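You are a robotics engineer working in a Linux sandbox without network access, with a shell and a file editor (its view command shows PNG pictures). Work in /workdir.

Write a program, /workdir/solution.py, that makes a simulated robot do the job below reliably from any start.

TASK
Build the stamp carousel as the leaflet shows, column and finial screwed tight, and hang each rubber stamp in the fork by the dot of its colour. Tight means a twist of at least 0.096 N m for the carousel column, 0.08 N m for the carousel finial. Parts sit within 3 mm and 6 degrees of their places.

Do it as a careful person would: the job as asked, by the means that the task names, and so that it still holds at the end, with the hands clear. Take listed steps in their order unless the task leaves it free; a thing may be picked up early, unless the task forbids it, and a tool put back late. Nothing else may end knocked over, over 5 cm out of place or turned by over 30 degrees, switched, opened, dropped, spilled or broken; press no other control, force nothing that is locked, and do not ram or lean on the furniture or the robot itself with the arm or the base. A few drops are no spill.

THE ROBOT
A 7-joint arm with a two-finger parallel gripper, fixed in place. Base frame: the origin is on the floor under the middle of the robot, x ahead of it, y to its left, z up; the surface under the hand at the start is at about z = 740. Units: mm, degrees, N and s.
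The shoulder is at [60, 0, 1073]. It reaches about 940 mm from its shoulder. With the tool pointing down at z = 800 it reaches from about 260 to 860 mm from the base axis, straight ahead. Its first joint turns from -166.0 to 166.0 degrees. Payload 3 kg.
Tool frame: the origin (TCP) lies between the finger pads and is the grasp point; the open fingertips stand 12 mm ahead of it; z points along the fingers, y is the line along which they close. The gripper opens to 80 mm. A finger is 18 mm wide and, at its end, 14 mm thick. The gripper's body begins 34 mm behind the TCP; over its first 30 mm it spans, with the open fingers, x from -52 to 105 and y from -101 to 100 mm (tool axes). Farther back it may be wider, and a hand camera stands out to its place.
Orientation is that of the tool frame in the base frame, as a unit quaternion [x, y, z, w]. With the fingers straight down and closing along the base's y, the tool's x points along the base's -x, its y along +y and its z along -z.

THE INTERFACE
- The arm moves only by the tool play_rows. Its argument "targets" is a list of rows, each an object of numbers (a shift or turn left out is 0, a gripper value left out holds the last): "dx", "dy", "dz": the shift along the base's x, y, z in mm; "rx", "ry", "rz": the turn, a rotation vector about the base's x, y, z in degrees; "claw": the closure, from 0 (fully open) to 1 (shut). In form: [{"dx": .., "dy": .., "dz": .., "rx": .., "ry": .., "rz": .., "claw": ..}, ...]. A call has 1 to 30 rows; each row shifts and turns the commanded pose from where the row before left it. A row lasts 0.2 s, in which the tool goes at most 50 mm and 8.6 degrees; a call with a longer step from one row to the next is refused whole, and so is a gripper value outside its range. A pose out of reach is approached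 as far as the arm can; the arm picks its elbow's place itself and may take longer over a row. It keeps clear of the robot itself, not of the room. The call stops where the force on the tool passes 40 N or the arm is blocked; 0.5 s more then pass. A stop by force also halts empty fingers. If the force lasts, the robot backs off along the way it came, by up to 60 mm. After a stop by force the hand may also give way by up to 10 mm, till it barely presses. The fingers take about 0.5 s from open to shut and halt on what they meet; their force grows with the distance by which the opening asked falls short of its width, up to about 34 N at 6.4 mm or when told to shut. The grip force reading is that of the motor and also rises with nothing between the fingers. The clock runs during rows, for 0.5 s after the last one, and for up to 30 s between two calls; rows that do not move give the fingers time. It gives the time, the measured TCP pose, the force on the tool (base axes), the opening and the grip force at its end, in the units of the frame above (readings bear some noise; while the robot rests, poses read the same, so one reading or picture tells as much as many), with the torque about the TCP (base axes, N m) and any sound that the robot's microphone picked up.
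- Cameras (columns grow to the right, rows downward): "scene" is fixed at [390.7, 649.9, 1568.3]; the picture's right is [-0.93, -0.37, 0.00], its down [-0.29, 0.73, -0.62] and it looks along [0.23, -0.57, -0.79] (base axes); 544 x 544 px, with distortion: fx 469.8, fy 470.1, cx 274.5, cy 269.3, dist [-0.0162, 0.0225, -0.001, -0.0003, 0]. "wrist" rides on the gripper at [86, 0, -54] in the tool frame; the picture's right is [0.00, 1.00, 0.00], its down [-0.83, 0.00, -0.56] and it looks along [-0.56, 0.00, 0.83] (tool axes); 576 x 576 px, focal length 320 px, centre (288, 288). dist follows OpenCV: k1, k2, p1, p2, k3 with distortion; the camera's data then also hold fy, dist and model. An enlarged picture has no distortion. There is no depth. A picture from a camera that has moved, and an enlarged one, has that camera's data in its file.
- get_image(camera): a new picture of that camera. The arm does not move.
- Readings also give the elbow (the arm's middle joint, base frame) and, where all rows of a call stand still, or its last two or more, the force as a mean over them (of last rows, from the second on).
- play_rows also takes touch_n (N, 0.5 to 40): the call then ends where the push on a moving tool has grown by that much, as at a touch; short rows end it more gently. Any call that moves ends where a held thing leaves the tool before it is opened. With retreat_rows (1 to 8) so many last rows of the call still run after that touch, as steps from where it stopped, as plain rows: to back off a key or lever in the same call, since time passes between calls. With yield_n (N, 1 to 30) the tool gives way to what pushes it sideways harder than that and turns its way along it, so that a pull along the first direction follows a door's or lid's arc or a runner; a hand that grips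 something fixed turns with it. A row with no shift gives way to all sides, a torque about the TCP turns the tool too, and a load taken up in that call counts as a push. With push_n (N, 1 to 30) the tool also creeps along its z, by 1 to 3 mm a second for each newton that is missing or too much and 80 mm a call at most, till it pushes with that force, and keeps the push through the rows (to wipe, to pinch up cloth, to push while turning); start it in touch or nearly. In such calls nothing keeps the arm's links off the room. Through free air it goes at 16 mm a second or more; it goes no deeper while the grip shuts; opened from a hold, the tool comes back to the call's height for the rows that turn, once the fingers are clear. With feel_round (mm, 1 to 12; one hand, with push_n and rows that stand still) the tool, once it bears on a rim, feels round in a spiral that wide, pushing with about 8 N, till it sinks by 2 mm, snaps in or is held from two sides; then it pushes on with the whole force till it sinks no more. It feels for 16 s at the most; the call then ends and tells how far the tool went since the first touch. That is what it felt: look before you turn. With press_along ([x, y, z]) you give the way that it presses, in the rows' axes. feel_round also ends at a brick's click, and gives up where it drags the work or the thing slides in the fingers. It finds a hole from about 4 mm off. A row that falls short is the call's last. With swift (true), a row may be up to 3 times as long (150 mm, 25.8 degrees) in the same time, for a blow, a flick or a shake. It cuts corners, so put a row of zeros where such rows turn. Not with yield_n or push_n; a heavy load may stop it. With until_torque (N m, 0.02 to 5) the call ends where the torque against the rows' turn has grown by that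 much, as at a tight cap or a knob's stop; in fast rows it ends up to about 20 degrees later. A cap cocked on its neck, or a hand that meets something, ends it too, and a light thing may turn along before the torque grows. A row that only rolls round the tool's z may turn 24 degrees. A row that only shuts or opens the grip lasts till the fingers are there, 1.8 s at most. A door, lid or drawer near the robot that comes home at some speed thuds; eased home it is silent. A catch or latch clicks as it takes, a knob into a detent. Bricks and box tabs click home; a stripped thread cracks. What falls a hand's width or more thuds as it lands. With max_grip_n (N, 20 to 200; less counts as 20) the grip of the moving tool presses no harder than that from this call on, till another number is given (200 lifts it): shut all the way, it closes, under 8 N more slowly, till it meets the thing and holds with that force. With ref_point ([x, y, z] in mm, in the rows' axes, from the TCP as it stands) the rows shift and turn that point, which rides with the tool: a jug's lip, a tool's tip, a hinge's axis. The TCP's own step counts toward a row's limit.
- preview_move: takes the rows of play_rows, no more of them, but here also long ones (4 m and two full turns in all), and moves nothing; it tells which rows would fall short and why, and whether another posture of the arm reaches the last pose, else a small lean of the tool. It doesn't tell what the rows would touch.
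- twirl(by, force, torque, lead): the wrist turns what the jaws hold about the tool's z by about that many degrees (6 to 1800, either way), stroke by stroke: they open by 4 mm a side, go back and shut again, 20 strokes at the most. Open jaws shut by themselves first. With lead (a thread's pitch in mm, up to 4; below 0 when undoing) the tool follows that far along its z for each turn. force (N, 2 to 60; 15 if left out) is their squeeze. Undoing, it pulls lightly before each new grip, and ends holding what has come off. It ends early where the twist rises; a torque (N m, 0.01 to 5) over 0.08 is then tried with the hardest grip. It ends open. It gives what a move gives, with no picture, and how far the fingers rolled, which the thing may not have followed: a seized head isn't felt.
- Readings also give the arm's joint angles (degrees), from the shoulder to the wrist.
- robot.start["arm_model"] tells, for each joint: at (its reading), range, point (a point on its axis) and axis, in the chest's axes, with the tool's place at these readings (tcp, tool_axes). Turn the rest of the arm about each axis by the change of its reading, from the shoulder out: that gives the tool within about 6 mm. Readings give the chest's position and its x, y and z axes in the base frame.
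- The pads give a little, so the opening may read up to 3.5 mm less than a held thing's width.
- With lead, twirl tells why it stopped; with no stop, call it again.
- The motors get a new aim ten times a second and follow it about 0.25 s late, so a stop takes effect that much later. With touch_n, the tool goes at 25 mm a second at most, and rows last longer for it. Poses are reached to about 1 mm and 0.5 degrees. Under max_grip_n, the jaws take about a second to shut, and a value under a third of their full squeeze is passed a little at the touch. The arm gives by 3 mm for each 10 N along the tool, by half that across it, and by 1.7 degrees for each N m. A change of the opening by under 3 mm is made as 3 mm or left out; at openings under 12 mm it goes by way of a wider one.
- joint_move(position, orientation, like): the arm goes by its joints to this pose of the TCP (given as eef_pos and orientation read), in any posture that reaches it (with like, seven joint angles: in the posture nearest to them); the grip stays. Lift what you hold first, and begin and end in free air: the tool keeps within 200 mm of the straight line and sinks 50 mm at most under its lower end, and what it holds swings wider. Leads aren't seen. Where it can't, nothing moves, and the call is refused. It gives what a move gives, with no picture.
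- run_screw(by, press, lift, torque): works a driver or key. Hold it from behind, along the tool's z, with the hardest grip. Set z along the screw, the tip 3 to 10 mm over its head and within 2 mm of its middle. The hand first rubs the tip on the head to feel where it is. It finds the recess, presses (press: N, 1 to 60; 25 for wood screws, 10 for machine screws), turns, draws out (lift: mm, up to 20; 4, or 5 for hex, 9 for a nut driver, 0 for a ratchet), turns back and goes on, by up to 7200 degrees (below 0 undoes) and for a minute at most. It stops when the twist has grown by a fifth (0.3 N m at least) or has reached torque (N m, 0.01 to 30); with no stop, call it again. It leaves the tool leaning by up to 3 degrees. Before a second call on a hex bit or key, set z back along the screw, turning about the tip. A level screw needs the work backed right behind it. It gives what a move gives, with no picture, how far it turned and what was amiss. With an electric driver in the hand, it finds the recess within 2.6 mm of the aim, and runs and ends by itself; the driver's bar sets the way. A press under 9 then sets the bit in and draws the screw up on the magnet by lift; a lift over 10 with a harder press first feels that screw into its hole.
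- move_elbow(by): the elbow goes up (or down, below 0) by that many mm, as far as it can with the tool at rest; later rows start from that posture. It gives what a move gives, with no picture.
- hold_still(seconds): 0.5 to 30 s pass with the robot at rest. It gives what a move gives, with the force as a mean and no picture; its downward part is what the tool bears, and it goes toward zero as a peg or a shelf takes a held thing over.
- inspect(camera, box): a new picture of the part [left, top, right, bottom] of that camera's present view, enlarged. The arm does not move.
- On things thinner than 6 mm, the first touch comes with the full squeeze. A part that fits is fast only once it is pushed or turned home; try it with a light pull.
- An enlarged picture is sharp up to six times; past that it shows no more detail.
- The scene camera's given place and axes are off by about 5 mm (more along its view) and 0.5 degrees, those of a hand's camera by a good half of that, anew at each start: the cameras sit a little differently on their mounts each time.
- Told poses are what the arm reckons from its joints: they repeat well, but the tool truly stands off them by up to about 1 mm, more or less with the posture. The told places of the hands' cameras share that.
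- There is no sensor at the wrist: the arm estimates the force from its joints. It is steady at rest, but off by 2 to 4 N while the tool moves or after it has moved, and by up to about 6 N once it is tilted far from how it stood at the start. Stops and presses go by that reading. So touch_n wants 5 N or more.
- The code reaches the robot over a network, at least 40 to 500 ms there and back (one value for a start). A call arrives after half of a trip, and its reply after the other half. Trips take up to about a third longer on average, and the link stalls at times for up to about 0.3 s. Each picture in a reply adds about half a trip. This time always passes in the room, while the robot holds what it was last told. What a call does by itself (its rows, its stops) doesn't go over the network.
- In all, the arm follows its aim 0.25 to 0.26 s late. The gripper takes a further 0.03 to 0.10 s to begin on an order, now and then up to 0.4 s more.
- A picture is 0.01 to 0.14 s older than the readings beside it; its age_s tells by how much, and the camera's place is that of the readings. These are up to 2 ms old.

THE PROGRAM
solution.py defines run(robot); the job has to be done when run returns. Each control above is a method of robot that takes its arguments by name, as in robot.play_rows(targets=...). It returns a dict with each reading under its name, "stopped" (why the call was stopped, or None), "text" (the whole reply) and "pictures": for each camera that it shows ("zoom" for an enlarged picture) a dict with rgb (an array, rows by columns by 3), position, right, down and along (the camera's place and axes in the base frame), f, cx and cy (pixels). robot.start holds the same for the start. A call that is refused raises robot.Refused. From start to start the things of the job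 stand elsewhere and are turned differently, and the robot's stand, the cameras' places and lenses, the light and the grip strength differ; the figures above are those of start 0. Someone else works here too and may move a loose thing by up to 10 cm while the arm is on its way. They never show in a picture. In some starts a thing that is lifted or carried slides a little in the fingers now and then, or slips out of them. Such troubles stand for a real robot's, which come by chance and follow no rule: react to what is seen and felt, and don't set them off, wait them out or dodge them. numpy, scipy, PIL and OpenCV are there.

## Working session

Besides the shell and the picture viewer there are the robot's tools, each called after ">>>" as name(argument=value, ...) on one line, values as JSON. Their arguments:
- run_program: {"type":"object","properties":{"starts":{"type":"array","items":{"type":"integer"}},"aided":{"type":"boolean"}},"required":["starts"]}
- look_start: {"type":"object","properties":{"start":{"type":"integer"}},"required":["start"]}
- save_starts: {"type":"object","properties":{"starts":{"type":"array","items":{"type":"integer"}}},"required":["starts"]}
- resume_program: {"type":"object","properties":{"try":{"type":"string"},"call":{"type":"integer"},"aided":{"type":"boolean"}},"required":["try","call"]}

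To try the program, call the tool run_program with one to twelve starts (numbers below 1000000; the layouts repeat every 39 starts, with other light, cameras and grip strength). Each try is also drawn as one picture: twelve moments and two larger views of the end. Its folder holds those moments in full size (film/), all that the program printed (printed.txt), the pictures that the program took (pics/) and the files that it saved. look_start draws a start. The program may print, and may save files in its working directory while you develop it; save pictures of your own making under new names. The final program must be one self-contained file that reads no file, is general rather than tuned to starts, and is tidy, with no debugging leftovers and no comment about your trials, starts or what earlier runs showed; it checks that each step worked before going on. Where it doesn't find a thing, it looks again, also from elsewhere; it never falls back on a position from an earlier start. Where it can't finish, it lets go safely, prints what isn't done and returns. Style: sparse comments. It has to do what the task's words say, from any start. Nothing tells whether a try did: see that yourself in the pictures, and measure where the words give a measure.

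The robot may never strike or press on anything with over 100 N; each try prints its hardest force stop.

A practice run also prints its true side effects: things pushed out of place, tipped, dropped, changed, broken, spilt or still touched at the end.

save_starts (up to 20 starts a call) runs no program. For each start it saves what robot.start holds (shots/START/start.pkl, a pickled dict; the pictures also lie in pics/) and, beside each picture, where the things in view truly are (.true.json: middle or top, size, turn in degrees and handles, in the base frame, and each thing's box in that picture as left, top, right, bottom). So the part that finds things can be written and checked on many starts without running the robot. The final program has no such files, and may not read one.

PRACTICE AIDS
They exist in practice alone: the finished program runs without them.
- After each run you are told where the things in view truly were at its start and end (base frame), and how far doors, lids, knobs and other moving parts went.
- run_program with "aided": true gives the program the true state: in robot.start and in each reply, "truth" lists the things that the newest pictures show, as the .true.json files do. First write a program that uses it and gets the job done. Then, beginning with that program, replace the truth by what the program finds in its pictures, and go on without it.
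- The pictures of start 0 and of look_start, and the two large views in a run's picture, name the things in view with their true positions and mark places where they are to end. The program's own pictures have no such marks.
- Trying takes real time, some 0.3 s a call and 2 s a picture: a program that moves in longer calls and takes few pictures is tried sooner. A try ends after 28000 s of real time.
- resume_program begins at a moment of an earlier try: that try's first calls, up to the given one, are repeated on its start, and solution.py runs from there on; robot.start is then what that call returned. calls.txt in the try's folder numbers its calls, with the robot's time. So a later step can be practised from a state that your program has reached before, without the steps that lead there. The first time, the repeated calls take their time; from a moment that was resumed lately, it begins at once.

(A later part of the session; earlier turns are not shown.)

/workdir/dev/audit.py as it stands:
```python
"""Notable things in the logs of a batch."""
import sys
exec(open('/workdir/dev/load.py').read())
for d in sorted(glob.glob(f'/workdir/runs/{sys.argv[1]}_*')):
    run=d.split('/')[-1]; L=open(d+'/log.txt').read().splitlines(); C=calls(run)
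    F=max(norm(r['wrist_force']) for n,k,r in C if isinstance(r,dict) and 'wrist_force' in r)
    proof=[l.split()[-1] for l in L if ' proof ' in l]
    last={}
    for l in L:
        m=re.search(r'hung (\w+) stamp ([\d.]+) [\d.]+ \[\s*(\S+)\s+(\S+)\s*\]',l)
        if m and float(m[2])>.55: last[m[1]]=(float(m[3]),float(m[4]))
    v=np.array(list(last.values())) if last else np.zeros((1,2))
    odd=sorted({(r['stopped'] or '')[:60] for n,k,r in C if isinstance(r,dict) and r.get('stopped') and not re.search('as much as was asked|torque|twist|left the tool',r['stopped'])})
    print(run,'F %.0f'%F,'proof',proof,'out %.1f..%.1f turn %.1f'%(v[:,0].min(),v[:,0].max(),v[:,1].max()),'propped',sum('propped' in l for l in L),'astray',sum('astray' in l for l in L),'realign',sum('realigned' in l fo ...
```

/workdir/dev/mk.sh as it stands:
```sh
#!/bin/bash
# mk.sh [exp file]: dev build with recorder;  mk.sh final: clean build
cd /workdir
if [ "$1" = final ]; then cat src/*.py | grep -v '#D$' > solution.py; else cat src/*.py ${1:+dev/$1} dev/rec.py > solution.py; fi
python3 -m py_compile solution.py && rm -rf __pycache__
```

>>> run_program(starts=[122,12,58,38,113], aided=true)

```text
start 122: the program ran to its end; ended at 1029 s after 379 calls; force stops 0; side effects: none; picture: runs/046_start122/film.png
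truly, at the start (base frame, mm): carousel wheel middle [707.0, 421.0, 755.0], turned -157.0 degrees; brass collar middle [419.0, 150.0, 744.0], turned -72.0 degrees; red rubber stamp middle [694.0, -29.0, 776.0], turned 18.0 degrees; orange rubber stamp middle [839.0, -86.0, 776.0], turned -144.0 degrees; yellow rubber stamp middle [535.0, 77.0, 776.0], turned 82.0 degrees; green rubber stamp middle [729.0, 73.0, 776.0], turned -109.0 degrees; blue rubber stamp middle [600.0, 96.0, 776.0], turned 66.0 degrees; purple rubber stamp middle [814.0, 25.0, 776.0], turned -78.0 degrees; pink rubber stamp middle [634.0, -154.0, 776.0], turned 178.0 degrees; brown rubber stamp middle [607.0, -92.0, 776.0], turned -19.0 degrees; black rubber stamp middle [717.0, -146.0, 776.0], turned -178.0 degrees; white rubber stamp middle [639.0, 34.0, 776.0], turned 65.0 degrees; carousel column middle [459.0, 396.0, 757.0], turned 173.0 degrees; carousel finial middle [650.0, 616.0, 755.0], turned -50.0 degrees; carousel foot middle [660.0, 200.0, 761.0], turned -90.0 degrees
truly, at the end (base frame, mm): carousel wheel middle [659.0, 201.0, 883.0], turned 12.0 degrees; brass collar middle [659.0, 201.0, 903.0], turned -78.0 degrees; red rubber stamp middle [694.0, -29.0, 776.0], turned 18.0 degrees; orange rubber stamp middle [839.0, -86.0, 776.0], turned -144.0 degrees; yellow rubber stamp middle [535.0, 77.0, 776.0], turned 82.0 degrees; green rubber stamp middle [453.0, -77.0, 776.0], turned -71.0 degrees; blue rubber stamp middle [390.0, 291.0, 776.0], turned 80.0 degrees; purple rubber stamp middle [814.0, 25.0, 776.0], turned -78.0 degrees; pink rubber stamp middle [634.0, -154.0, 776.0], turned 178.0 degrees; brown rubber stamp middle [607.0, -92.0, 776.0], turned -19.0 degrees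; black rubber stamp middle [717.0, -146.0, 776.0], turned -178.0 degrees; white rubber stamp middle [639.0, 34.0, 776.0], turned 65.0 degrees; carousel column middle [659.0, 201.0, 843.0], turned -25.0 degrees; carousel finial middle [659.0, 201.0, 923.0], turned 102.0 degrees; carousel foot middle [659.0, 201.0, 761.0], turned -91.0 degrees
fin -50 col -10 foo -90 -> fin -50 col -19 foo -91 z 894 True
fin 115 col -19 foo -91 -> fin 102 foo -91 z 919 True
HARD grip 19.6 torque 0.03: fin 103 foo -91 -> fin 102 col -25 foo -91
[379] cpu 30 calls 379

start 12: the program ran to its end; ended at 1028 s after 428 calls; force stops 0; side effects: none; picture: runs/046_start12/film.png
truly, at the start (base frame, mm): carousel wheel middle [676.0, 472.0, 755.0], turned 80.0 degrees; brass collar middle [537.0, 56.0, 744.0], turned 23.0 degrees; red rubber stamp middle [608.0, -195.0, 776.0], turned -72.0 degrees; orange rubber stamp middle [706.0, -159.0, 776.0], turned 119.0 degrees; yellow rubber stamp middle [632.0, 39.0, 776.0], turned 140.0 degrees; green rubber stamp middle [703.0, 43.0, 776.0], turned -56.0 degrees; blue rubber stamp middle [625.0, -32.0, 776.0], turned -178.0 degrees; purple rubber stamp middle [732.0, -70.0, 776.0], turned 147.0 degrees; pink rubber stamp middle [541.0, -200.0, 776.0], turned 144.0 degrees; brown rubber stamp middle [632.0, -325.0, 776.0], turned -85.0 degrees; black rubber stamp middle [752.0, -230.0, 776.0], turned -130.0 degrees; white rubber stamp middle [481.0, -28.0, 776.0], turned -49.0 degrees; carousel column middle [480.0, 193.0, 757.0], turned 145.0 degrees; carousel finial middle [638.0, 278.0, 755.0], turned 139.0 degrees; carousel foot middle [660.0, 150.0, 761.0], turned -90.0 degrees
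truly, at the end (base frame, mm): carousel wheel middle [660.0, 150.0, 883.0], turned -10.0 degrees; brass collar middle [660.0, 149.0, 903.0], turned 125.0 degrees; red rubber stamp middle [608.0, -195.0, 776.0], turned -72.0 degrees; orange rubber stamp middle [706.0, -159.0, 776.0], turned 119.0 degrees; yellow rubber stamp middle [392.0, -225.0, 776.0], turned 110.0 degrees; green rubber stamp middle [389.0, 228.0, 776.0], turned 55.0 degrees; blue rubber stamp middle [625.0, -32.0, 776.0], turned -178.0 degrees; purple rubber stamp middle [732.0, -70.0, 776.0], turned 147.0 degrees; pink rubber stamp middle [541.0, -200.0, 776.0], turned 144.0 degrees; brown rubber stamp middle [632.0, -325.0, 776.0], turned -85.0 degrees; black rubber stamp middle [752.0, -230.0, 776.0], turned -130.0 degrees; white rubber stamp middle [481.0, -28.0, 776.0], turned -49.0 degrees; carousel column middle [660.0, 149.0, 843.0], turned -37.0 degrees; carousel finial middle [660.0, 149.0, 923.0], turned -92.0 degrees; carousel foot middle [660.0, 149.0, 761.0], turned -90.0 degrees
fin 139 col -20 foo -90 -> fin 139 col -32 foo -90 z 894 True
fin -75 col -32 foo -90 -> fin -92 col -36 foo -90 z 921 True
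HARD grip 19.4 torque 0.09: fin -91 col -36 foo -90 -> fin -92 col -37 foo -90
[428] cpu 36 calls 428

start 58: the program ran to its end; ended at 1072 s after 459 calls; force stops 0; side effects: none; picture: runs/046_start58/film.png
truly, at the start (base frame, mm): carousel wheel middle [275.0, 820.0, 755.0], turned -110.0 degrees; brass collar middle [450.0, 595.0, 744.0], turned 56.0 degrees; red rubber stamp middle [798.0, 325.0, 776.0], turned -82.0 degrees; orange rubber stamp middle [736.0, 376.0, 776.0], turned 99.0 degrees; yellow rubber stamp middle [440.0, 402.0, 776.0], turned 8.0 degrees; green rubber stamp middle [614.0, 326.0, 776.0], turned -5.0 degrees; blue rubber stamp middle [509.0, 361.0, 776.0], turned -42.0 degrees; purple rubber stamp middle [645.0, 472.0, 776.0], turned 122.0 degrees; pink rubber stamp middle [517.0, 181.0, 776.0], turned -83.0 degrees; brown rubber stamp middle [668.0, 371.0, 776.0], turned 134.0 degrees; black rubber stamp middle [695.0, 304.0, 776.0], turned -5.0 degrees; white rubber stamp middle [638.0, 263.0, 776.0], turned -156.0 degrees; carousel column middle [213.0, 533.0, 757.0], turned 148.0 degrees; carousel finial middle [209.0, 645.0, 755.0], turned 157.0 degrees; carousel foot middle [502.0, 502.0, 761.0], turned -45.0 degrees
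truly, at the end (base frame, mm): carousel wheel middle [502.0, 503.0, 883.0], turned 24.0 degrees; brass collar middle [502.0, 503.0, 903.0], turned -88.0 degrees; red rubber stamp middle [798.0, 325.0, 776.0], turned -82.0 degrees; orange rubber stamp middle [736.0, 376.0, 776.0], turned 99.0 degrees; yellow rubber stamp middle [274.0, 338.0, 776.0], turned -110.0 degrees; green rubber stamp middle [614.0, 326.0, 776.0], turned -5.0 degrees; blue rubber stamp middle [389.0, 227.0, 776.0], turned 30.0 degrees; purple rubber stamp middle [759.0, 170.0, 776.0], turned -30.0 degrees; pink rubber stamp middle [517.0, 181.0, 776.0], turned -83.0 degrees; brown rubber stamp middle [668.0, 371.0, 776.0], turned 134.0 degrees; black rubber stamp middle [695.0, 304.0, 776.0], turned -5.0 degrees; white rubber stamp middle [638.0, 263.0, 776.0], turned -156.0 degrees; carousel column middle [502.0, 502.0, 843.0], turned -12.0 degrees; carousel finial middle [502.0, 502.0, 923.0], turned 127.0 degrees; carousel foot middle [502.0, 502.0, 761.0], turned -45.0 degrees
fin 157 col 6 foo -45 -> fin 157 col -6 foo -45 z 894 True
fin 143 col -6 foo -45 -> fin 127 foo -45 z 921 True
HARD grip 21.2 torque 0.08: fin 127 foo -45 -> fin 127 col -12 foo -45
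[459] cpu 34 calls 459

start 38: the program ran to its end; ended at 1380 s after 632 calls; force stops 0; side effects: none; picture: runs/046_start38/film.png
truly, at the start (base frame, mm): carousel wheel middle [313.0, 783.0, 755.0], turned -58.0 degrees; brass collar middle [494.0, 716.0, 744.0], turned 147.0 degrees; red rubber stamp middle [705.0, 259.0, 776.0], turned -67.0 degrees; orange rubber stamp middle [689.0, 497.0, 776.0], turned -15.0 degrees; yellow rubber stamp middle [621.0, 470.0, 776.0], turned 106.0 degrees; green rubber stamp middle [577.0, 269.0, 776.0], turned -42.0 degrees; blue rubber stamp middle [679.0, 401.0, 776.0], turned 103.0 degrees; purple rubber stamp middle [625.0, 311.0, 776.0], turned -79.0 degrees; pink rubber stamp middle [527.0, 112.0, 776.0], turned 4.0 degrees; brown rubber stamp middle [662.0, 175.0, 776.0], turned -26.0 degrees; black rubber stamp middle [766.0, 350.0, 776.0], turned 24.0 degrees; white rubber stamp middle [438.0, 232.0, 776.0], turned -152.0 degrees; carousel column middle [358.0, 412.0, 757.0], turned 55.0 degrees; carousel finial middle [200.0, 538.0, 755.0], turned 147.0 degrees; carousel foot middle [502.0, 502.0, 761.0], turned -45.0 degrees
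truly, at the end (base frame, mm): carousel wheel middle [501.0, 502.0, 883.0], turned 30.0 degrees; brass collar middle [501.0, 502.0, 903.0], turned 54.0 degrees; red rubber stamp middle [705.0, 259.0, 776.0], turned -67.0 degrees; orange rubber stamp middle [689.0, 497.0, 776.0], turned -15.0 degrees; yellow rubber stamp middle [274.0, 338.0, 776.0], turned -110.0 degrees; green rubber stamp middle [577.0, 269.0, 776.0], turned -42.0 degrees; blue rubber stamp middle [679.0, 401.0, 776.0], turned 103.0 degrees; purple rubber stamp middle [625.0, 311.0, 776.0], turned -79.0 degrees; pink rubber stamp middle [527.0, 112.0, 776.0], turned 4.0 degrees; brown rubber stamp middle [662.0, 175.0, 776.0], turned -26.0 degrees; black rubber stamp middle [766.0, 350.0, 776.0], turned 24.0 degrees; white rubber stamp middle [438.0, 232.0, 776.0], turned -152.0 degrees; carousel column middle [501.0, 501.0, 843.0], turned -10.0 degrees; carousel finial middle [501.0, 501.0, 923.0], turned 108.0 degrees; carousel foot middle [501.0, 501.0, 761.0], turned -44.0 degrees
fin 147 col -1 foo -44 -> fin 147 col -10 foo -44 z 893 True
[304] SOUND heard thud
[304] Trying again: the collar slipped out of the fingers
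[360] SOUND heard thud
[360] Trying again: the collar slipped out of the fingers
[406] Trying again: the wheel had to come off again
fin 116 col -10 foo -44 -> fin 108 col -10 foo -44 z 917 True
HARD grip 21.9 torque 0.06: fin 108 col -10 foo -44 -> fin 108 col -10 foo -44
[632] cpu 48 calls 632

start 113: the program ran to its end; ended at 838 s after 351 calls; force stops 0; side effects: none; picture: runs/046_start113/film.png
truly, at the start (base frame, mm): carousel wheel middle [651.0, 530.0, 755.0], turned -145.0 degrees; brass collar middle [390.0, 461.0, 744.0], turned 98.0 degrees; red rubber stamp middle [577.0, -99.0, 776.0], turned -133.0 degrees; orange rubber stamp middle [688.0, -62.0, 776.0], turned -86.0 degrees; yellow rubber stamp middle [489.0, 103.0, 776.0], turned 55.0 degrees; green rubber stamp middle [516.0, 4.0, 776.0], turned -15.0 degrees; blue rubber stamp middle [714.0, 152.0, 776.0], turned 115.0 degrees; purple rubber stamp middle [759.0, 69.0, 776.0], turned -121.0 degrees; pink rubber stamp middle [596.0, -40.0, 776.0], turned -31.0 degrees; brown rubber stamp middle [462.0, -219.0, 776.0], turned 173.0 degrees; black rubber stamp middle [639.0, -214.0, 776.0], turned -159.0 degrees; white rubber stamp middle [398.0, 48.0, 776.0], turned -113.0 degrees; carousel column middle [384.0, 301.0, 757.0], turned 95.0 degrees; carousel finial middle [404.0, 515.0, 755.0], turned 140.0 degrees; carousel foot middle [610.0, 200.0, 761.0], turned -90.0 degrees
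truly, at the end (base frame, mm): carousel wheel middle [610.0, 198.0, 883.0], turned 6.0 degrees; brass collar middle [611.0, 198.0, 903.0], turned 74.0 degrees; red rubber stamp middle [577.0, -99.0, 776.0], turned -133.0 degrees; orange rubber stamp middle [688.0, -62.0, 776.0], turned -86.0 degrees; yellow rubber stamp middle [489.0, 103.0, 776.0], turned 55.0 degrees; green rubber stamp middle [516.0, 4.0, 776.0], turned -15.0 degrees; blue rubber stamp middle [780.0, -30.0, 776.0], turned -36.0 degrees; purple rubber stamp middle [759.0, 69.0, 776.0], turned -121.0 degrees; pink rubber stamp middle [596.0, -40.0, 776.0], turned -31.0 degrees; brown rubber stamp middle [462.0, -219.0, 776.0], turned 173.0 degrees; black rubber stamp middle [639.0, -214.0, 776.0], turned -159.0 degrees; white rubber stamp middle [398.0, 48.0, 776.0], turned -113.0 degrees; carousel column middle [611.0, 198.0, 843.0], turned -1.0 degrees; carousel finial middle [611.0, 198.0, 923.0], turned -176.0 degrees; carousel foot middle [611.0, 198.0, 761.0], turned -91.0 degrees
fin 140 col 9 foo -91 -> fin 140 col -1 foo -91 z 895 True
fin -174 col -1 foo -91 -> fin -176 col -1 foo -91 z 920 True
HARD grip 45.0 torque 0.15: fin -176 col -1 foo -91 -> fin -176 col -1 foo -91
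[351] cpu 30 calls 351
```

```bash
cd /workdir && export OMP_NUM_THREADS=1 && dev/mk.sh && cp -r src dev/old/src_047
```

```text
(no output)
```

>>> run_program(starts=[118,124,125,126,127,128,129,130,131,132,133,134], aided=false)

```text
start 118: the program ran to its end; ended at 1739 s after 996 calls; force stops 0; side effects: none; picture: runs/047_start118/film.png
truly, at the start (base frame, mm): carousel wheel middle [694.0, 525.0, 755.0], turned -124.0 degrees; brass collar middle [523.0, 349.0, 744.0], turned -147.0 degrees; red rubber stamp middle [573.0, -146.0, 776.0], turned 175.0 degrees; orange rubber stamp middle [741.0, -163.0, 776.0], turned -90.0 degrees; yellow rubber stamp middle [446.0, 8.0, 776.0], turned -162.0 degrees; green rubber stamp middle [549.0, -36.0, 776.0], turned -104.0 degrees; blue rubber stamp middle [682.0, -11.0, 776.0], turned -80.0 degrees; purple rubber stamp middle [660.0, -89.0, 776.0], turned -157.0 degrees; pink rubber stamp middle [411.0, -199.0, 776.0], turned 7.0 degrees; brown rubber stamp middle [544.0, -234.0, 776.0], turned -94.0 degrees; black rubber stamp middle [721.0, -233.0, 776.0], turned -93.0 degrees; white rubber stamp middle [483.0, -66.0, 776.0], turned -84.0 degrees; carousel column middle [500.0, 149.0, 757.0], turned 138.0 degrees; carousel finial middle [389.0, 142.0, 755.0], turned -132.0 degrees; carousel foot middle [610.0, 100.0, 761.0], turned -90.0 degrees
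truly, at the end (base frame, mm): carousel wheel middle [610.0, 103.0, 883.0], turned -168.0 degrees; brass collar middle [610.0, 103.0, 903.0], turned -33.0 degrees; red rubber stamp middle [593.0, 183.0, 861.0], turned -168.0 degrees; orange rubber stamp middle [550.0, 158.0, 861.0], turned -133.0 degrees; yellow rubber stamp middle [530.0, 112.0, 861.0], turned -97.0 degrees; green rubber stamp middle [540.0, 62.0, 861.0], turned -60.0 degrees; blue rubber stamp middle [577.0, 28.0, 861.0], turned -24.0 degrees; purple rubber stamp middle [628.0, 23.0, 861.0], turned 13.0 degrees; pink rubber stamp middle [672.0, 48.0, 861.0], turned 49.0 degrees; brown rubber stamp middle [692.0, 95.0, 861.0], turned 84.0 degrees; black rubber stamp middle [681.0, 144.0, 861.0], turned 120.0 degrees; white rubber stamp middle [643.0, 178.0, 861.0], turned 157.0 degrees; carousel column middle [610.0, 103.0, 843.0], turned 133.0 degrees; carousel finial middle [610.0, 103.0, 923.0], turned -169.0 degrees; carousel foot middle [610.0, 103.0, 761.0], turned -93.0 degrees
[487] Trying again: the wheel is not where it was
[996] The carousel is built and all stamps hang.
[996] cpu 65 calls 996

start 124: the program ran to its end; ended at 1659 s after 862 calls; force stops 0; side effects: none; picture: runs/047_start124/film.png
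truly, at the start (base frame, mm): carousel wheel middle [651.0, 523.0, 755.0], turned -82.0 degrees; brass collar middle [453.0, 89.0, 744.0], turned -113.0 degrees; red rubber stamp middle [512.0, -113.0, 776.0], turned -139.0 degrees; orange rubber stamp middle [615.0, -93.0, 776.0], turned -85.0 degrees; yellow rubber stamp middle [465.0, 16.0, 776.0], turned -123.0 degrees; green rubber stamp middle [563.0, -67.0, 776.0], turned 91.0 degrees; blue rubber stamp middle [642.0, -11.0, 776.0], turned -168.0 degrees; purple rubber stamp middle [733.0, 57.0, 776.0], turned -31.0 degrees; pink rubber stamp middle [415.0, -175.0, 776.0], turned 106.0 degrees; brown rubber stamp middle [681.0, -216.0, 776.0], turned 97.0 degrees; black rubber stamp middle [692.0, -157.0, 776.0], turned -169.0 degrees; white rubber stamp middle [534.0, 6.0, 776.0], turned -163.0 degrees; carousel column middle [459.0, 294.0, 757.0], turned 25.0 degrees; carousel finial middle [320.0, 330.0, 755.0], turned -148.0 degrees; carousel foot middle [610.0, 200.0, 761.0], turned -90.0 degrees
truly, at the end (base frame, mm): carousel wheel middle [610.0, 200.0, 883.0], turned -158.0 degrees; brass collar middle [610.0, 200.0, 903.0], turned 46.0 degrees; red rubber stamp middle [580.0, 276.0, 861.0], turned -158.0 degrees; orange rubber stamp middle [542.0, 244.0, 861.0], turned -124.0 degrees; yellow rubber stamp middle [529.0, 196.0, 861.0], turned -88.0 degrees; green rubber stamp middle [548.0, 148.0, 861.0], turned -51.0 degrees; blue rubber stamp middle [590.0, 120.0, 861.0], turned -14.0 degrees; purple rubber stamp middle [641.0, 124.0, 861.0], turned 22.0 degrees; pink rubber stamp middle [679.0, 157.0, 861.0], turned 58.0 degrees; brown rubber stamp middle [693.0, 206.0, 861.0], turned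 94.0 degrees; black rubber stamp middle [674.0, 253.0, 861.0], turned 130.0 degrees; white rubber stamp middle [631.0, 279.0, 861.0], turned 166.0 degrees; carousel column middle [610.0, 200.0, 843.0], turned 0.0 degrees; carousel finial middle [610.0, 200.0, 923.0], turned -40.0 degrees; carousel foot middle [610.0, 200.0, 761.0], turned -91.0 degrees
[862] The carousel is built and all stamps hang.
[862] cpu 57 calls 862

start 125: the program ran to its end; ended at 1745 s after 959 calls; force stops 0; side effects: none; picture: runs/047_start125/film.png
truly, at the start (base frame, mm): carousel wheel middle [719.0, 550.0, 755.0], turned -85.0 degrees; brass collar middle [457.0, 606.0, 744.0], turned 157.0 degrees; red rubber stamp middle [556.0, -136.0, 776.0], turned -127.0 degrees; orange rubber stamp middle [629.0, -15.0, 776.0], turned -103.0 degrees; yellow rubber stamp middle [493.0, 59.0, 776.0], turned 171.0 degrees; green rubber stamp middle [523.0, -36.0, 776.0], turned -154.0 degrees; blue rubber stamp middle [719.0, 90.0, 776.0], turned -1.0 degrees; purple rubber stamp middle [618.0, 47.0, 776.0], turned 142.0 degrees; pink rubber stamp middle [467.0, -50.0, 776.0], turned -94.0 degrees; brown rubber stamp middle [443.0, -155.0, 776.0], turned 169.0 degrees; black rubber stamp middle [730.0, -19.0, 776.0], turned 133.0 degrees; white rubber stamp middle [428.0, 33.0, 776.0], turned -60.0 degrees; carousel column middle [483.0, 219.0, 757.0], turned 95.0 degrees; carousel finial middle [394.0, 366.0, 755.0], turned -62.0 degrees
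truly, at the end (base frame, mm): carousel wheel middle [610.0, 200.0, 883.0], turned 59.0 degrees; brass collar middle [610.0, 200.0, 903.0], turned 74.0 degrees; red rubber stamp middle [681.0, 157.0, 861.0], turned 59.0 degrees; orange rubber stamp middle [690.0, 206.0, 861.0], turned 94.0 degrees; yellow rubber stamp middle [672.0, 254.0, 861.0], turned 130.0 degrees; green rubber stamp middle [629.0, 281.0, 861.0], turned 167.0 degrees; blue rubber stamp middle [579.0, 275.0, 861.0], turned -158.0 degrees; purple rubber stamp middle [541.0, 242.0, 861.0], turned -122.0 degrees; pink rubber stamp middle [528.0, 194.0, 861.0], turned -86.0 degrees; brown rubber stamp middle [548.0, 147.0, 861.0], turned -49.0 degrees; black rubber stamp middle [592.0, 121.0, 861.0], turned -13.0 degrees; white rubber stamp middle [642.0, 124.0, 861.0], turned 24.0 degrees; carousel column middle [609.0, 199.0, 843.0], turned 0.0 degrees; carousel finial middle [610.0, 199.0, 923.0], turned -14.0 degrees
[711] SOUND heard thud
[711] Trying again: the purple stamp slipped out of the fingers
[959] The carousel is built and all stamps hang.
[959] cpu 61 calls 959

start 126: the program ran to its end; ended at 2504 s after 1205 calls; force stops 0; side effects: none; picture: runs/047_start126/film.png
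truly, at the start (base frame, mm): carousel wheel middle [826.0, 175.0, 755.0], turned 44.0 degrees; brass collar middle [636.0, 162.0, 744.0], turned 148.0 degrees; red rubber stamp middle [534.0, -462.0, 776.0], turned -138.0 degrees; orange rubber stamp middle [732.0, -269.0, 776.0], turned 83.0 degrees; yellow rubber stamp middle [411.0, -355.0, 776.0], turned 41.0 degrees; green rubber stamp middle [582.0, -343.0, 776.0], turned -144.0 degrees; blue rubber stamp middle [718.0, -326.0, 776.0], turned -87.0 degrees; purple rubber stamp middle [783.0, -327.0, 776.0], turned 136.0 degrees; pink rubber stamp middle [462.0, -411.0, 776.0], turned 17.0 degrees; brown rubber stamp middle [593.0, -491.0, 776.0], turned -65.0 degrees; black rubber stamp middle [701.0, -504.0, 776.0], turned 175.0 degrees; white rubber stamp middle [519.0, -314.0, 776.0], turned -21.0 degrees; carousel column middle [506.0, -62.0, 757.0], turned 172.0 degrees; carousel finial middle [445.0, -3.0, 755.0], turned -6.0 degrees
truly, at the end (base frame, mm): carousel wheel middle [610.0, -199.0, 883.0], turned 162.0 degrees; brass collar middle [610.0, -199.0, 903.0], turned -144.0 degrees; red rubber stamp middle [636.0, -122.0, 861.0], turned 162.0 degrees; orange rubber stamp middle [586.0, -121.0, 861.0], turned -164.0 degrees; yellow rubber stamp middle [546.0, -151.0, 861.0], turned -126.0 degrees; green rubber stamp middle [529.0, -198.0, 861.0], turned -90.0 degrees; blue rubber stamp middle [544.0, -247.0, 861.0], turned -54.0 degrees; purple rubber stamp middle [585.0, -278.0, 861.0], turned -18.0 degrees; pink rubber stamp middle [636.0, -277.0, 861.0], turned 18.0 degrees; brown rubber stamp middle [676.0, -248.0, 861.0], turned 53.0 degrees; black rubber stamp middle [694.0, -201.0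, 861.0], turned 89.0 degrees; white rubber stamp middle [678.0, -152.0, 861.0], turned 126.0 degrees; carousel column middle [610.0, -199.0, 843.0], turned -36.0 degrees; carousel finial middle [610.0, -199.0, 923.0], turned -22.0 degrees
[295] SOUND heard thud
[295] Trying again: the collar slipped out of the fingers
[650] Trying again: the black stamp slipped out of the fingers
[684] Trying again: the black stamp slipped out of the fingers
[968] SOUND heard thud
[968] Trying again: the blue stamp slipped out of the fingers
[1205] The carousel is built and all stamps hang.
[1205] cpu 74 calls 1205

start 127: the program ran to its end; ended at 1565 s after 893 calls; force stops 0; side effects: none; picture: runs/047_start127/film.png
truly, at the start (base frame, mm): carousel wheel middle [682.0, 552.0, 755.0], turned 176.0 degrees; brass collar middle [409.0, 325.0, 744.0], turned -59.0 degrees; red rubber stamp middle [657.0, -36.0, 776.0], turned 171.0 degrees; orange rubber stamp middle [634.0, -104.0, 776.0], turned -8.0 degrees; yellow rubber stamp middle [410.0, 87.0, 776.0], turned -108.0 degrees; green rubber stamp middle [553.0, 48.0, 776.0], turned 7.0 degrees; blue rubber stamp middle [725.0, 142.0, 776.0], turned 152.0 degrees; purple rubber stamp middle [626.0, 97.0, 776.0], turned -36.0 degrees; pink rubber stamp middle [375.0, -100.0, 776.0], turned -161.0 degrees; brown rubber stamp middle [466.0, -96.0, 776.0], turned -59.0 degrees; black rubber stamp middle [543.0, -184.0, 776.0], turned 99.0 degrees; white rubber stamp middle [494.0, 43.0, 776.0], turned -49.0 degrees; carousel column middle [494.0, 382.0, 757.0], turned -88.0 degrees; carousel finial middle [415.0, 506.0, 755.0], turned -9.0 degrees; carousel foot middle [610.0, 200.0, 761.0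], turned -90.0 degrees
truly, at the end (base frame, mm): carousel wheel middle [611.0, 200.0, 883.0], turned -158.0 degrees; brass collar middle [610.0, 200.0, 903.0], turned 85.0 degrees; red rubber stamp middle [580.0, 275.0, 861.0], turned -158.0 degrees; orange rubber stamp middle [542.0, 244.0, 861.0], turned -123.0 degrees; yellow rubber stamp middle [529.0, 195.0, 861.0], turned -88.0 degrees; green rubber stamp middle [548.0, 148.0, 861.0], turned -50.0 degrees; blue rubber stamp middle [591.0, 121.0, 861.0], turned -14.0 degrees; purple rubber stamp middle [642.0, 125.0, 861.0], turned 23.0 degrees; pink rubber stamp middle [680.0, 157.0, 861.0], turned 58.0 degrees; brown rubber stamp middle [693.0, 206.0, 861.0], turned 93.0 degrees; black rubber stamp middle [674.0, 253.0, 861.0], turned 130.0 degrees; white rubber stamp middle [631.0, 279.0, 861.0], turned 166.0 degrees; carousel column middle [610.0, 200.0, 843.0], turned 0.0 degrees; carousel finial middle [610.0, 200.0, 923.0], turned 158.0 degrees; carousel foot middle [610.0, 200.0, 761.0], turned -90.0 degrees
[141] SOUND heard thud
[141] Trying again: the purple stamp slipped out of the fingers
[893] The carousel is built and all stamps hang.
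[893] cpu 53 calls 893

start 128: the program ran to its end; ended at 1984 s after 1213 calls; force stops 0; side effects: none; picture: runs/047_start128/film.png
truly, at the start (base frame, mm): carousel wheel middle [626.0, 460.0, 755.0], turned -177.0 degrees; brass collar middle [444.0, 257.0, 744.0], turned -104.0 degrees; red rubber stamp middle [511.0, -32.0, 776.0], turned -1.0 degrees; orange rubber stamp middle [707.0, 85.0, 776.0], turned -96.0 degrees; yellow rubber stamp middle [559.0, 147.0, 776.0], turned -10.0 degrees; green rubber stamp middle [586.0, -16.0, 776.0], turned -85.0 degrees; blue rubber stamp middle [505.0, 104.0, 776.0], turned -180.0 degrees; purple rubber stamp middle [719.0, -27.0, 776.0], turned 50.0 degrees; pink rubber stamp middle [406.0, -22.0, 776.0], turned 96.0 degrees; brown rubber stamp middle [667.0, -93.0, 776.0], turned 58.0 degrees; black rubber stamp middle [663.0, -214.0, 776.0], turned -21.0 degrees; white rubber stamp middle [645.0, 138.0, 776.0], turned 144.0 degrees; carousel column middle [418.0, 462.0, 757.0], turned 167.0 degrees; carousel finial middle [394.0, 547.0, 755.0], turned -128.0 degrees
truly, at the end (base frame, mm): carousel wheel middle [667.0, 271.0, 883.0], turned -154.0 degrees; brass collar middle [667.0, 271.0, 903.0], turned 94.0 degrees; red rubber stamp middle [632.0, 344.0, 861.0], turned -154.0 degrees; orange rubber stamp middle [596.0, 311.0, 861.0], turned -121.0 degrees; yellow rubber stamp middle [587.0, 261.0, 861.0], turned -84.0 degrees; green rubber stamp middle [609.0, 215.0, 861.0], turned -46.0 degrees; blue rubber stamp middle [653.0, 191.0, 861.0], turned -10.0 degrees; purple rubber stamp middle [703.0, 198.0, 861.0], turned 25.0 degrees; pink rubber stamp middle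 [739.0, 233.0, 861.0], turned 62.0 degrees; brown rubber stamp middle [749.0, 282.0, 861.0], turned 98.0 degrees; black rubber stamp middle [727.0, 328.0, 861.0], turned 134.0 degrees; white rubber stamp middle [682.0, 351.0, 861.0], turned 170.0 degrees; carousel column middle [667.0, 271.0, 843.0], turned 13.0 degrees; carousel finial middle [667.0, 271.0, 923.0], turned -145.0 degrees
[158] SOUND heard thud
[158] Trying again: the white stamp slipped out of the fingers
[344] Trying again: the fingers did not close on the collar
[939] SOUND heard thud
[939] Trying again: the blue stamp slipped out of the fingers
[1213] The carousel is built and all stamps hang.
[1213] cpu 77 calls 1213

start 129: the program ran to its end; ended at 1915 s after 1033 calls; force stops 0; side effects: none; picture: runs/047_start129/film.png
truly, at the start (base frame, mm): carousel wheel middle [676.0, 472.0, 755.0], turned 80.0 degrees; brass collar middle [537.0, 56.0, 744.0], turned 23.0 degrees; red rubber stamp middle [608.0, -195.0, 776.0], turned -72.0 degrees; orange rubber stamp middle [706.0, -159.0, 776.0], turned 119.0 degrees; yellow rubber stamp middle [632.0, 39.0, 776.0], turned 140.0 degrees; green rubber stamp middle [703.0, 43.0, 776.0], turned -56.0 degrees; blue rubber stamp middle [625.0, -31.0, 776.0], turned -178.0 degrees; purple rubber stamp middle [732.0, -70.0, 776.0], turned 147.0 degrees; pink rubber stamp middle [541.0, -200.0, 776.0], turned 144.0 degrees; brown rubber stamp middle [633.0, -325.0, 776.0], turned -85.0 degrees; black rubber stamp middle [752.0, -230.0, 776.0], turned -130.0 degrees; white rubber stamp middle [481.0, -28.0, 776.0], turned -49.0 degrees; carousel column middle [480.0, 193.0, 757.0], turned 145.0 degrees; carousel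 finial middle [637.0, 278.0, 755.0], turned 139.0 degrees; carousel foot middle [660.0, 150.0, 761.0], turned -90.0 degrees
truly, at the end (base frame, mm): carousel wheel middle [660.0, 150.0, 883.0], turned 52.0 degrees; brass collar middle [660.0, 150.0, 903.0], turned 130.0 degrees; red rubber stamp middle [726.0, 100.0, 861.0], turned 53.0 degrees; orange rubber stamp middle [742.0, 148.0, 861.0], turned 88.0 degrees; yellow rubber stamp middle [728.0, 197.0, 861.0], turned 125.0 degrees; green rubber stamp middle [687.0, 228.0, 861.0], turned 161.0 degrees; blue rubber stamp middle [637.0, 229.0, 861.0], turned -164.0 degrees; purple rubber stamp middle [595.0, 200.0, 861.0], turned -128.0 degrees; pink rubber stamp middle [579.0, 152.0, 861.0], turned -92.0 degrees; brown rubber stamp middle [593.0, 105.0, 861.0], turned -55.0 degrees; black rubber stamp middle [634.0, 74.0, 861.0], turned -19.0 degrees; white rubber stamp middle [684.0, 72.0, 861.0], turned 18.0 degrees; carousel column middle [660.0, 150.0, 843.0], turned -24.0 degrees; carousel finial middle [660.0, 150.0, 923.0], turned 108.0 degrees; carousel foot middle [660.0, 150.0, 761.0], turned -90.0 degrees
[747] SOUND heard thud
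[747] Trying again: the pink stamp slipped out of the fingers
[784] SOUND heard thud
[784] Trying again: the pink stamp slipped out of the fingers
[1033] The carousel is built and all stamps hang.
[1033] cpu 61 calls 1033

start 130: the program ran to its end; ended at 1653 s after 899 calls; force stops 0; side effects: none; picture: runs/047_start130/film.png
truly, at the start (base frame, mm): carousel wheel middle [727.0, 553.0, 755.0], turned 4.0 degrees; brass collar middle [446.0, 372.0, 744.0], turned -68.0 degrees; red rubber stamp middle [584.0, -125.0, 776.0], turned -123.0 degrees; orange rubber stamp middle [794.0, -42.0, 776.0], turned -21.0 degrees; yellow rubber stamp middle [576.0, 78.0, 776.0], turned 15.0 degrees; green rubber stamp middle [633.0, -18.0, 776.0], turned -102.0 degrees; blue rubber stamp middle [826.0, 94.0, 776.0], turned -166.0 degrees; purple rubber stamp middle [721.0, -81.0, 776.0], turned 34.0 degrees; pink rubber stamp middle [476.0, -130.0, 776.0], turned 152.0 degrees; brown rubber stamp middle [709.0, -267.0, 776.0], turned -64.0 degrees; black rubber stamp middle [844.0, -162.0, 776.0], turned 19.0 degrees; white rubber stamp middle [505.0, 41.0, 776.0], turned -50.0 degrees; carousel column middle [458.0, 180.0, 757.0], turned 23.0 degrees; carousel finial middle [502.0, 561.0, 755.0], turned 88.0 degrees; carousel foot middle [660.0, 200.0, 761.0], turned -90.0 degrees
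truly, at the end (base frame, mm): carousel wheel middle [660.0, 200.0, 883.0], turned 57.0 degrees; brass collar middle [660.0, 200.0, 903.0], turned 118.0 degrees; red rubber stamp middle [730.0, 155.0, 861.0], turned 57.0 degrees; orange rubber stamp middle [741.0, 204.0, 861.0], turned 93.0 degrees; yellow rubber stamp middle [724.0, 253.0, 861.0], turned 128.0 degrees; green rubber stamp middle [682.0, 279.0, 861.0], turned 164.0 degrees; blue rubber stamp middle [631.0, 276.0, 861.0], turned -160.0 degrees; purple rubber stamp middle [592.0, 245.0, 861.0], turned -124.0 degrees; pink rubber stamp middle [578.0, 196.0, 861.0], turned -87.0 degrees; brown rubber stamp middle [597.0, 149.0, 861.0], turned -51.0 degrees; black rubber stamp middle [640.0, 122.0, 861.0], turned -16.0 degrees; white rubber stamp middle [690.0, 124.0, 861.0], turned 22.0 degrees; carousel column middle [660.0, 199.0, 843.0], turned -24.0 degrees; carousel finial middle [660.0, 199.0, 923.0], turned 144.0 degrees; carousel foot middle [660.0, 199.0, 761.0], turned -90.0 degrees
[270] Trying again: the collar slipped out of the fingers
[899] The carousel is built and all stamps hang.
[899] cpu 52 calls 899

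start 131: the program ran to its end; ended at 1596 s after 804 calls; force stops 0; side effects: none; picture: runs/047_start131/film.png
truly, at the start (base frame, mm): carousel wheel middle [686.0, 434.0, 755.0], turned -170.0 degrees; brass collar middle [767.0, 189.0, 744.0], turned 119.0 degrees; red rubber stamp middle [544.0, -90.0, 776.0], turned -120.0 degrees; orange rubber stamp middle [704.0, -40.0, 776.0], turned -73.0 degrees; yellow rubber stamp middle [512.0, 38.0, 776.0], turned -168.0 degrees; green rubber stamp middle [628.0, -67.0, 776.0], turned -115.0 degrees; blue rubber stamp middle [664.0, 28.0, 776.0], turned -24.0 degrees; purple rubber stamp middle [808.0, 26.0, 776.0], turned 45.0 degrees; pink rubber stamp middle [358.0, 12.0, 776.0], turned -53.0 degrees; brown rubber stamp middle [497.0, -222.0, 776.0], turned 46.0 degrees; black rubber stamp middle [752.0, -156.0, 776.0], turned 5.0 degrees; white rubber stamp middle [576.0, 70.0, 776.0], turned -26.0 degrees; carousel column middle [416.0, 358.0, 757.0], turned -174.0 degrees; carousel finial middle [346.0, 477.0, 755.0], turned 58.0 degrees; carousel foot middle [610.0, 200.0, 761.0], turned -90.0 degrees
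truly, at the end (base frame, mm): carousel wheel middle [609.0, 201.0, 883.0], turned 59.0 degrees; brass collar middle [609.0, 201.0, 903.0], turned -106.0 degrees; red rubber stamp middle [680.0, 158.0, 861.0], turned 59.0 degrees; orange rubber stamp middle [692.0, 208.0, 861.0], turned 95.0 degrees; yellow rubber stamp middle [672.0, 255.0, 861.0], turned 131.0 degrees; green rubber stamp middle [629.0, 282.0, 861.0], turned 166.0 degrees; blue rubber stamp middle [578.0, 277.0, 861.0], turned -158.0 degrees; purple rubber stamp middle [540.0, 243.0, 861.0], turned -121.0 degrees; pink rubber stamp middle [528.0, 195.0, 861.0], turned -86.0 degrees; brown rubber stamp middle [548.0, 147.0, 861.0], turned -49.0 degrees; black rubber stamp middle [591.0, 122.0, 861.0], turned -14.0 degrees; white rubber stamp middle [641.0, 125.0, 861.0], turned 24.0 degrees; carousel column middle [609.0, 200.0, 843.0], turned -3.0 degrees; carousel finial middle [609.0, 200.0, 923.0], turned 35.0 degrees; carousel foot middle [609.0, 200.0, 761.0], turned -94.0 degrees
[804] The carousel is built and all stamps hang.
[804] cpu 49 calls 804

start 132: the program ran to its end; ended at 1409 s after 756 calls; force stops 0; side effects: none; picture: runs/047_start132/film.png
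truly, at the start (base frame, mm): carousel wheel middle [715.0, 525.0, 755.0], turned -169.0 degrees; brass collar middle [545.0, 63.0, 744.0], turned 15.0 degrees; red rubber stamp middle [626.0, -103.0, 776.0], turned -108.0 degrees; orange rubber stamp middle [767.0, 21.0, 776.0], turned -92.0 degrees; yellow rubber stamp middle [536.0, -15.0, 776.0], turned -74.0 degrees; green rubber stamp middle [705.0, -76.0, 776.0], turned -69.0 degrees; blue rubber stamp middle [692.0, 82.0, 776.0], turned -129.0 degrees; purple rubber stamp middle [823.0, -68.0, 776.0], turned -70.0 degrees; pink rubber stamp middle [465.0, -193.0, 776.0], turned -1.0 degrees; brown rubber stamp middle [487.0, -84.0, 776.0], turned -36.0 degrees; black rubber stamp middle [757.0, -167.0, 776.0], turned 139.0 degrees; white rubber stamp middle [478.0, -10.0, 776.0], turned -179.0 degrees; carousel column middle [420.0, 303.0, 757.0], turned 111.0 degrees; carousel finial middle [511.0, 402.0, 755.0], turned -135.0 degrees
truly, at the end (base frame, mm): carousel wheel middle [660.0, 201.0, 883.0], turned 57.0 degrees; brass collar middle [660.0, 201.0, 903.0], turned -14.0 degrees; red rubber stamp middle [730.0, 156.0, 861.0], turned 57.0 degrees; orange rubber stamp middle [743.0, 205.0, 861.0], turned 93.0 degrees; yellow rubber stamp middle [724.0, 253.0, 861.0], turned 129.0 degrees; green rubber stamp middle [682.0, 280.0, 861.0], turned 164.0 degrees; blue rubber stamp middle [632.0, 277.0, 861.0], turned -159.0 degrees; purple rubber stamp middle [593.0, 246.0, 861.0], turned -124.0 degrees; pink rubber stamp middle [579.0, 197.0, 861.0], turned -87.0 degrees; brown rubber stamp middle [597.0, 150.0, 861.0], turned -51.0 degrees; black rubber stamp middle [639.0, 122.0, 861.0], turned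 -15.0 degrees; white rubber stamp middle [690.0, 124.0, 861.0], turned 22.0 degrees; carousel column middle [660.0, 200.0, 843.0], turned -25.0 degrees; carousel finial middle [660.0, 200.0, 923.0], turned 29.0 degrees
[756] The carousel is built and all stamps hang.
[756] cpu 47 calls 756

start 133: the program ran to its end; ended at 1877 s after 1111 calls; force stops 0; side effects: none; picture: runs/047_start133/film.png
truly, at the start (base frame, mm): carousel wheel middle [698.0, 440.0, 755.0], turned 27.0 degrees; brass collar middle [716.0, 257.0, 744.0], turned -90.0 degrees; red rubber stamp middle [678.0, -213.0, 776.0], turned -97.0 degrees; orange rubber stamp middle [740.0, -179.0, 776.0], turned -110.0 degrees; yellow rubber stamp middle [532.0, -10.0, 776.0], turned -66.0 degrees; green rubber stamp middle [570.0, -85.0, 776.0], turned -178.0 degrees; blue rubber stamp middle [756.0, -4.0, 776.0], turned -175.0 degrees; purple rubber stamp middle [688.0, -89.0, 776.0], turned -4.0 degrees; pink rubber stamp middle [576.0, -318.0, 776.0], turned 125.0 degrees; brown rubber stamp middle [661.0, -379.0, 776.0], turned -76.0 degrees; black rubber stamp middle [782.0, -237.0, 776.0], turned 157.0 degrees; white rubber stamp middle [540.0, -153.0, 776.0], turned 160.0 degrees; carousel column middle [590.0, 165.0, 757.0], turned 148.0 degrees; carousel finial middle [523.0, 269.0, 755.0], turned 5.0 degrees
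truly, at the end (base frame, mm): carousel wheel middle [727.0, 199.0, 883.0], turned 55.0 degrees; brass collar middle [727.0, 199.0, 903.0], turned -128.0 degrees; red rubber stamp middle [795.0, 152.0, 861.0], turned 56.0 degrees; orange rubber stamp middle [810.0, 201.0, 861.0], turned 92.0 degrees; yellow rubber stamp middle [793.0, 249.0, 861.0], turned 127.0 degrees; green rubber stamp middle [751.0, 278.0, 861.0], turned 163.0 degrees; blue rubber stamp middle [700.0, 276.0, 861.0], turned -161.0 degrees; purple rubber stamp middle [660.0, 246.0, 861.0], turned -125.0 degrees; pink rubber stamp middle [645.0, 198.0, 861.0], turned -89.0 degrees; brown rubber stamp middle [662.0, 150.0, 861.0], turned -53.0 degrees; black rubber stamp middle [704.0, 121.0, 861.0], turned -15.0 degrees; white rubber stamp middle [754.0, 122.0, 861.0], turned 20.0 degrees; carousel column middle [727.0, 199.0, 843.0], turned -48.0 degrees; carousel finial middle [727.0, 199.0, 923.0], turned -172.0 degrees
[388] SOUND heard thud
[388] Trying again: the black stamp slipped out of the fingers
[464] SOUND heard thud
[464] Trying again: the white stamp slipped out of the fingers
[890] Trying again: the pink stamp slipped out of the fingers
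[935] Trying again: the pink stamp slipped out of the fingers
[1111] The carousel is built and all stamps hang.
[1111] cpu 65 calls 1111

start 134: the program ran to its end; ended at 1831 s after 911 calls; force stops 0; side effects: none; picture: runs/047_start134/film.png
truly, at the start (base frame, mm): carousel wheel middle [495.0, 569.0, 755.0], turned -44.0 degrees; brass collar middle [457.0, 347.0, 744.0], turned 174.0 degrees; red rubber stamp middle [753.0, 94.0, 776.0], turned 31.0 degrees; orange rubber stamp middle [722.0, 140.0, 776.0], turned -76.0 degrees; yellow rubber stamp middle [570.0, 81.0, 776.0], turned -175.0 degrees; green rubber stamp middle [636.0, 212.0, 776.0], turned -49.0 degrees; blue rubber stamp middle [814.0, 222.0, 776.0], turned 5.0 degrees; purple rubber stamp middle [882.0, 186.0, 776.0], turned 84.0 degrees; pink rubber stamp middle [658.0, -20.0, 776.0], turned -14.0 degrees; brown rubber stamp middle [846.0, -32.0, 776.0], turned 52.0 degrees; black rubber stamp middle [921.0, -13.0, 776.0], turned -52.0 degrees; white rubber stamp middle [844.0, 35.0, 776.0], turned -140.0 degrees; carousel column middle [428.0, 332.0, 757.0], turned 147.0 degrees; carousel finial middle [252.0, 506.0, 755.0], turned -19.0 degrees; carousel foot middle [643.0, 361.0, 761.0], turned -45.0 degrees
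truly, at the end (base frame, mm): carousel wheel middle [644.0, 361.0, 883.0], turned -148.0 degrees; brass collar middle [644.0, 361.0, 903.0], turned -83.0 degrees; red rubber stamp middle [600.0, 429.0, 861.0], turned -147.0 degrees; orange rubber stamp middle [568.0, 391.0, 861.0], turned -112.0 degrees; yellow rubber stamp middle [565.0, 341.0, 861.0], turned -76.0 degrees; green rubber stamp middle [592.0, 298.0, 861.0], turned -39.0 degrees; blue rubber stamp middle [639.0, 280.0, 861.0], turned -3.0 degrees; purple rubber stamp middle [688.0, 292.0, 861.0], turned 33.0 degrees; pink rubber stamp middle [720.0, 331.0, 861.0], turned 69.0 degrees; brown rubber stamp middle [724.0, 382.0, 861.0], turned 106.0 degrees; black rubber stamp middle [696.0, 425.0, 861.0], turned 140.0 degrees; white rubber stamp middle [649.0, 442.0, 861.0], turned 177.0 degrees; carousel column middle [643.0, 361.0, 843.0], turned -36.0 degrees; carousel finial middle [643.0, 361.0, 923.0], turned 11.0 degrees; carousel foot middle [643.0, 361.0, 761.0], turned -45.0 degrees
[911] The carousel is built and all stamps hang.
[911] cpu 57 calls 911
```

```bash
cd /workdir && export OMP_NUM_THREADS=1 && python3 dev/audit.py 047 | cut -c1-150; grep -h ' press ' runs/047_*/log.txt | awk '{printf "%.0f/%s ", $(NF-1), $NF}'; echo; grep -n -B12 -A10 'wheel is not where' runs/047_start118/log.txt | cut -c1-150; for s in 128 133; do echo == $s; grep -i 'look foot\|stand\|hop' runs/047_start$s/log.txt | cut -c1-130 | head -6; done
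```

```text
047_start118 F 12 proof ['2.0', '2.0'] out -0.1..1.4 turn 4.6 propped 0 astray 0 realign 0 []
047_start124 F 14 proof ['2.0', '2.0'] out -0.2..1.8 turn 2.0 propped 0 astray 0 realign 0 []
047_start125 F 12 proof ['2.0', '2.0'] out -0.3..2.0 turn 1.9 propped 0 astray 0 realign 0 []
047_start126 F 12 proof ['1.0', '2.0'] out -0.3..2.1 turn 1.7 propped 0 astray 0 realign 0 []
047_start127 F 10 proof ['0.0', '2.0'] out 0.0..1.9 turn 2.4 propped 0 astray 0 realign 0 []
047_start128 F 13 proof ['16.0', '2.0'] out -0.2..1.7 turn 2.5 propped 0 astray 1 realign 0 []
047_start129 F 15 proof ['2.0', '1.0'] out -0.3..1.8 turn 1.9 propped 0 astray 0 realign 0 []
047_start130 F 11 proof ['2.0', '2.0'] out -0.1..2.2 turn 2.3 propped 0 astray 0 realign 0 []
047_start131 F 15 proof ['11.0', '2.0'] out -0.2..2.3 turn 3.3 propped 0 astray 0 realign 0 []
047_start132 F 16 proof ['2.0', '1.0'] out -0.3..1.9 turn 1.5 propped 0 astray 0 realign 0 []
047_start133 F 16 proof ['2.0', '2.0'] out -0.1..1.8 turn 2.3 propped 0 astray 0 realign 0 []
047_start134 F 14 proof ['2.0', '2.0'] out -0.3..1.6 turn 2.0 propped 0 astray 0 realign 0 []
43/9.9 43/24.3 42/9.9 42/23.7 42/10.0 43/24.4 42/9.9 42/24.2 42/9.9 43/24.5 42/9.9 42/24.2 41/9.6 42/24.2 41/9.9 42/24.3 42/9.8 42/24.1 42/9.9 42/23.5 41/9.9 42/24.1 41/10.0 42/23.8 
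131-[466]    wheel 0.88 [-0.44 -0.25  0.09] [ 0.03 -0.37  0.08] [-0. -0.  1.]
132-[466]    hung orange stamp 0.96 0.44 [0.34 1.14] [-1.12 -0.03 -0.2 ]
133-[466]    hung orange stamp 0.96 0.44 [0.34 1.13] [-1.12 -0.03 -0.16]
134-[466]    == yellow stamp at 1031.0
135-[469]    fetch yellow stamp [445.82   9.35 741.2 ] [-0.  0.  1.] Grip(spin=-30, lean=-12, slant=0)
136-[473]    refind yellow stamp 0.95 0.94 [445.97   9.55 741.2 ] [ 0.15  0.2  -0.  ]
137-[473]    label yellow stamp 1.49 [0.17 0.29 0.94]
138-[477]    refind yellow stamp 0.96 0.78 [446.02   9.71 741.2 ] [ 0.04  0.16 -0.  ]
139-[482]    grasp yellow stamp 0 0.96 [-0.33  0.1   0.73] [-0.35  0.15  0.26]
140-[487]    grasp yellow stamp 0 0.95 [-1.07  0.74 -0.28] [-0.12 -0.31 -0.22]
141-[487]    wheel 0.06 [-7.91  8.03  0.04] [ 0.02  0.03 10.92] [-0. -0.  1.]
142-[487]    wheel 0.06 [-7.91  8.03  0.04] [ 0.02  0.03 10.92] [-0. -0.  1.]
143:[487] Trying again: the wheel is not where it was
144-[487]    park yellow stamp [364.49 259.4  741.2 ] [-0. -0.  1.]
145-[487]    via [439.98   4.13 902.38]
146-[492]    grasp yellow stamp 0 0.95 [-0.2  -0.2  -0.03] [-0.03  0.34  0.6 ]
147-[507]    look wheel 0.96 [609.23 104.95 868.89] [-0.26  0.11  0.1 ] [-0. -0.  1.]
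148-[510]    fetch yellow stamp [364.49 259.4  741.2 ] [-0. -0.  1.] Grip(spin=0, lean=0, slant=0)
149-[514]    refind yellow stamp 0.96 0.63 [364.25 259.42 741.2 ] [-0.24  0.02 -0.  ]
150-[514]    label yellow stamp 0.82 [-0.    0.43  0.9 ]
151-[518]    refind yellow stamp 0.96 0.36 [364.03 259.11 741.2 ] [-0.22 -0.31 -0.  ]
152-[523]    grasp yellow stamp 0 0.81 [-0.16  0.89  0.8 ] [-0.81  0.24  0.47]
153-[523]    via [439.98   4.13 902.78]
== 128
[45]    look foot 0.85 [609.71 250.16 739.64] [ 0.39  0.19 -0.16] [0. 0. 1.]
[226]    stand borne [56.32 20.45  0.  ] 1.6 [ -0.8   0.8 -10.3] 9.9 None
== 133
[49]    look foot 0.96 [709.43  99.87 740.55] [ 0.41 -0.1   0.44] [ 0. -0.  1.]
[509]    stand borne [17.26 98.53  0.  ] 1.4 [  1.8   1.7 -14.5] 23.8 None
```

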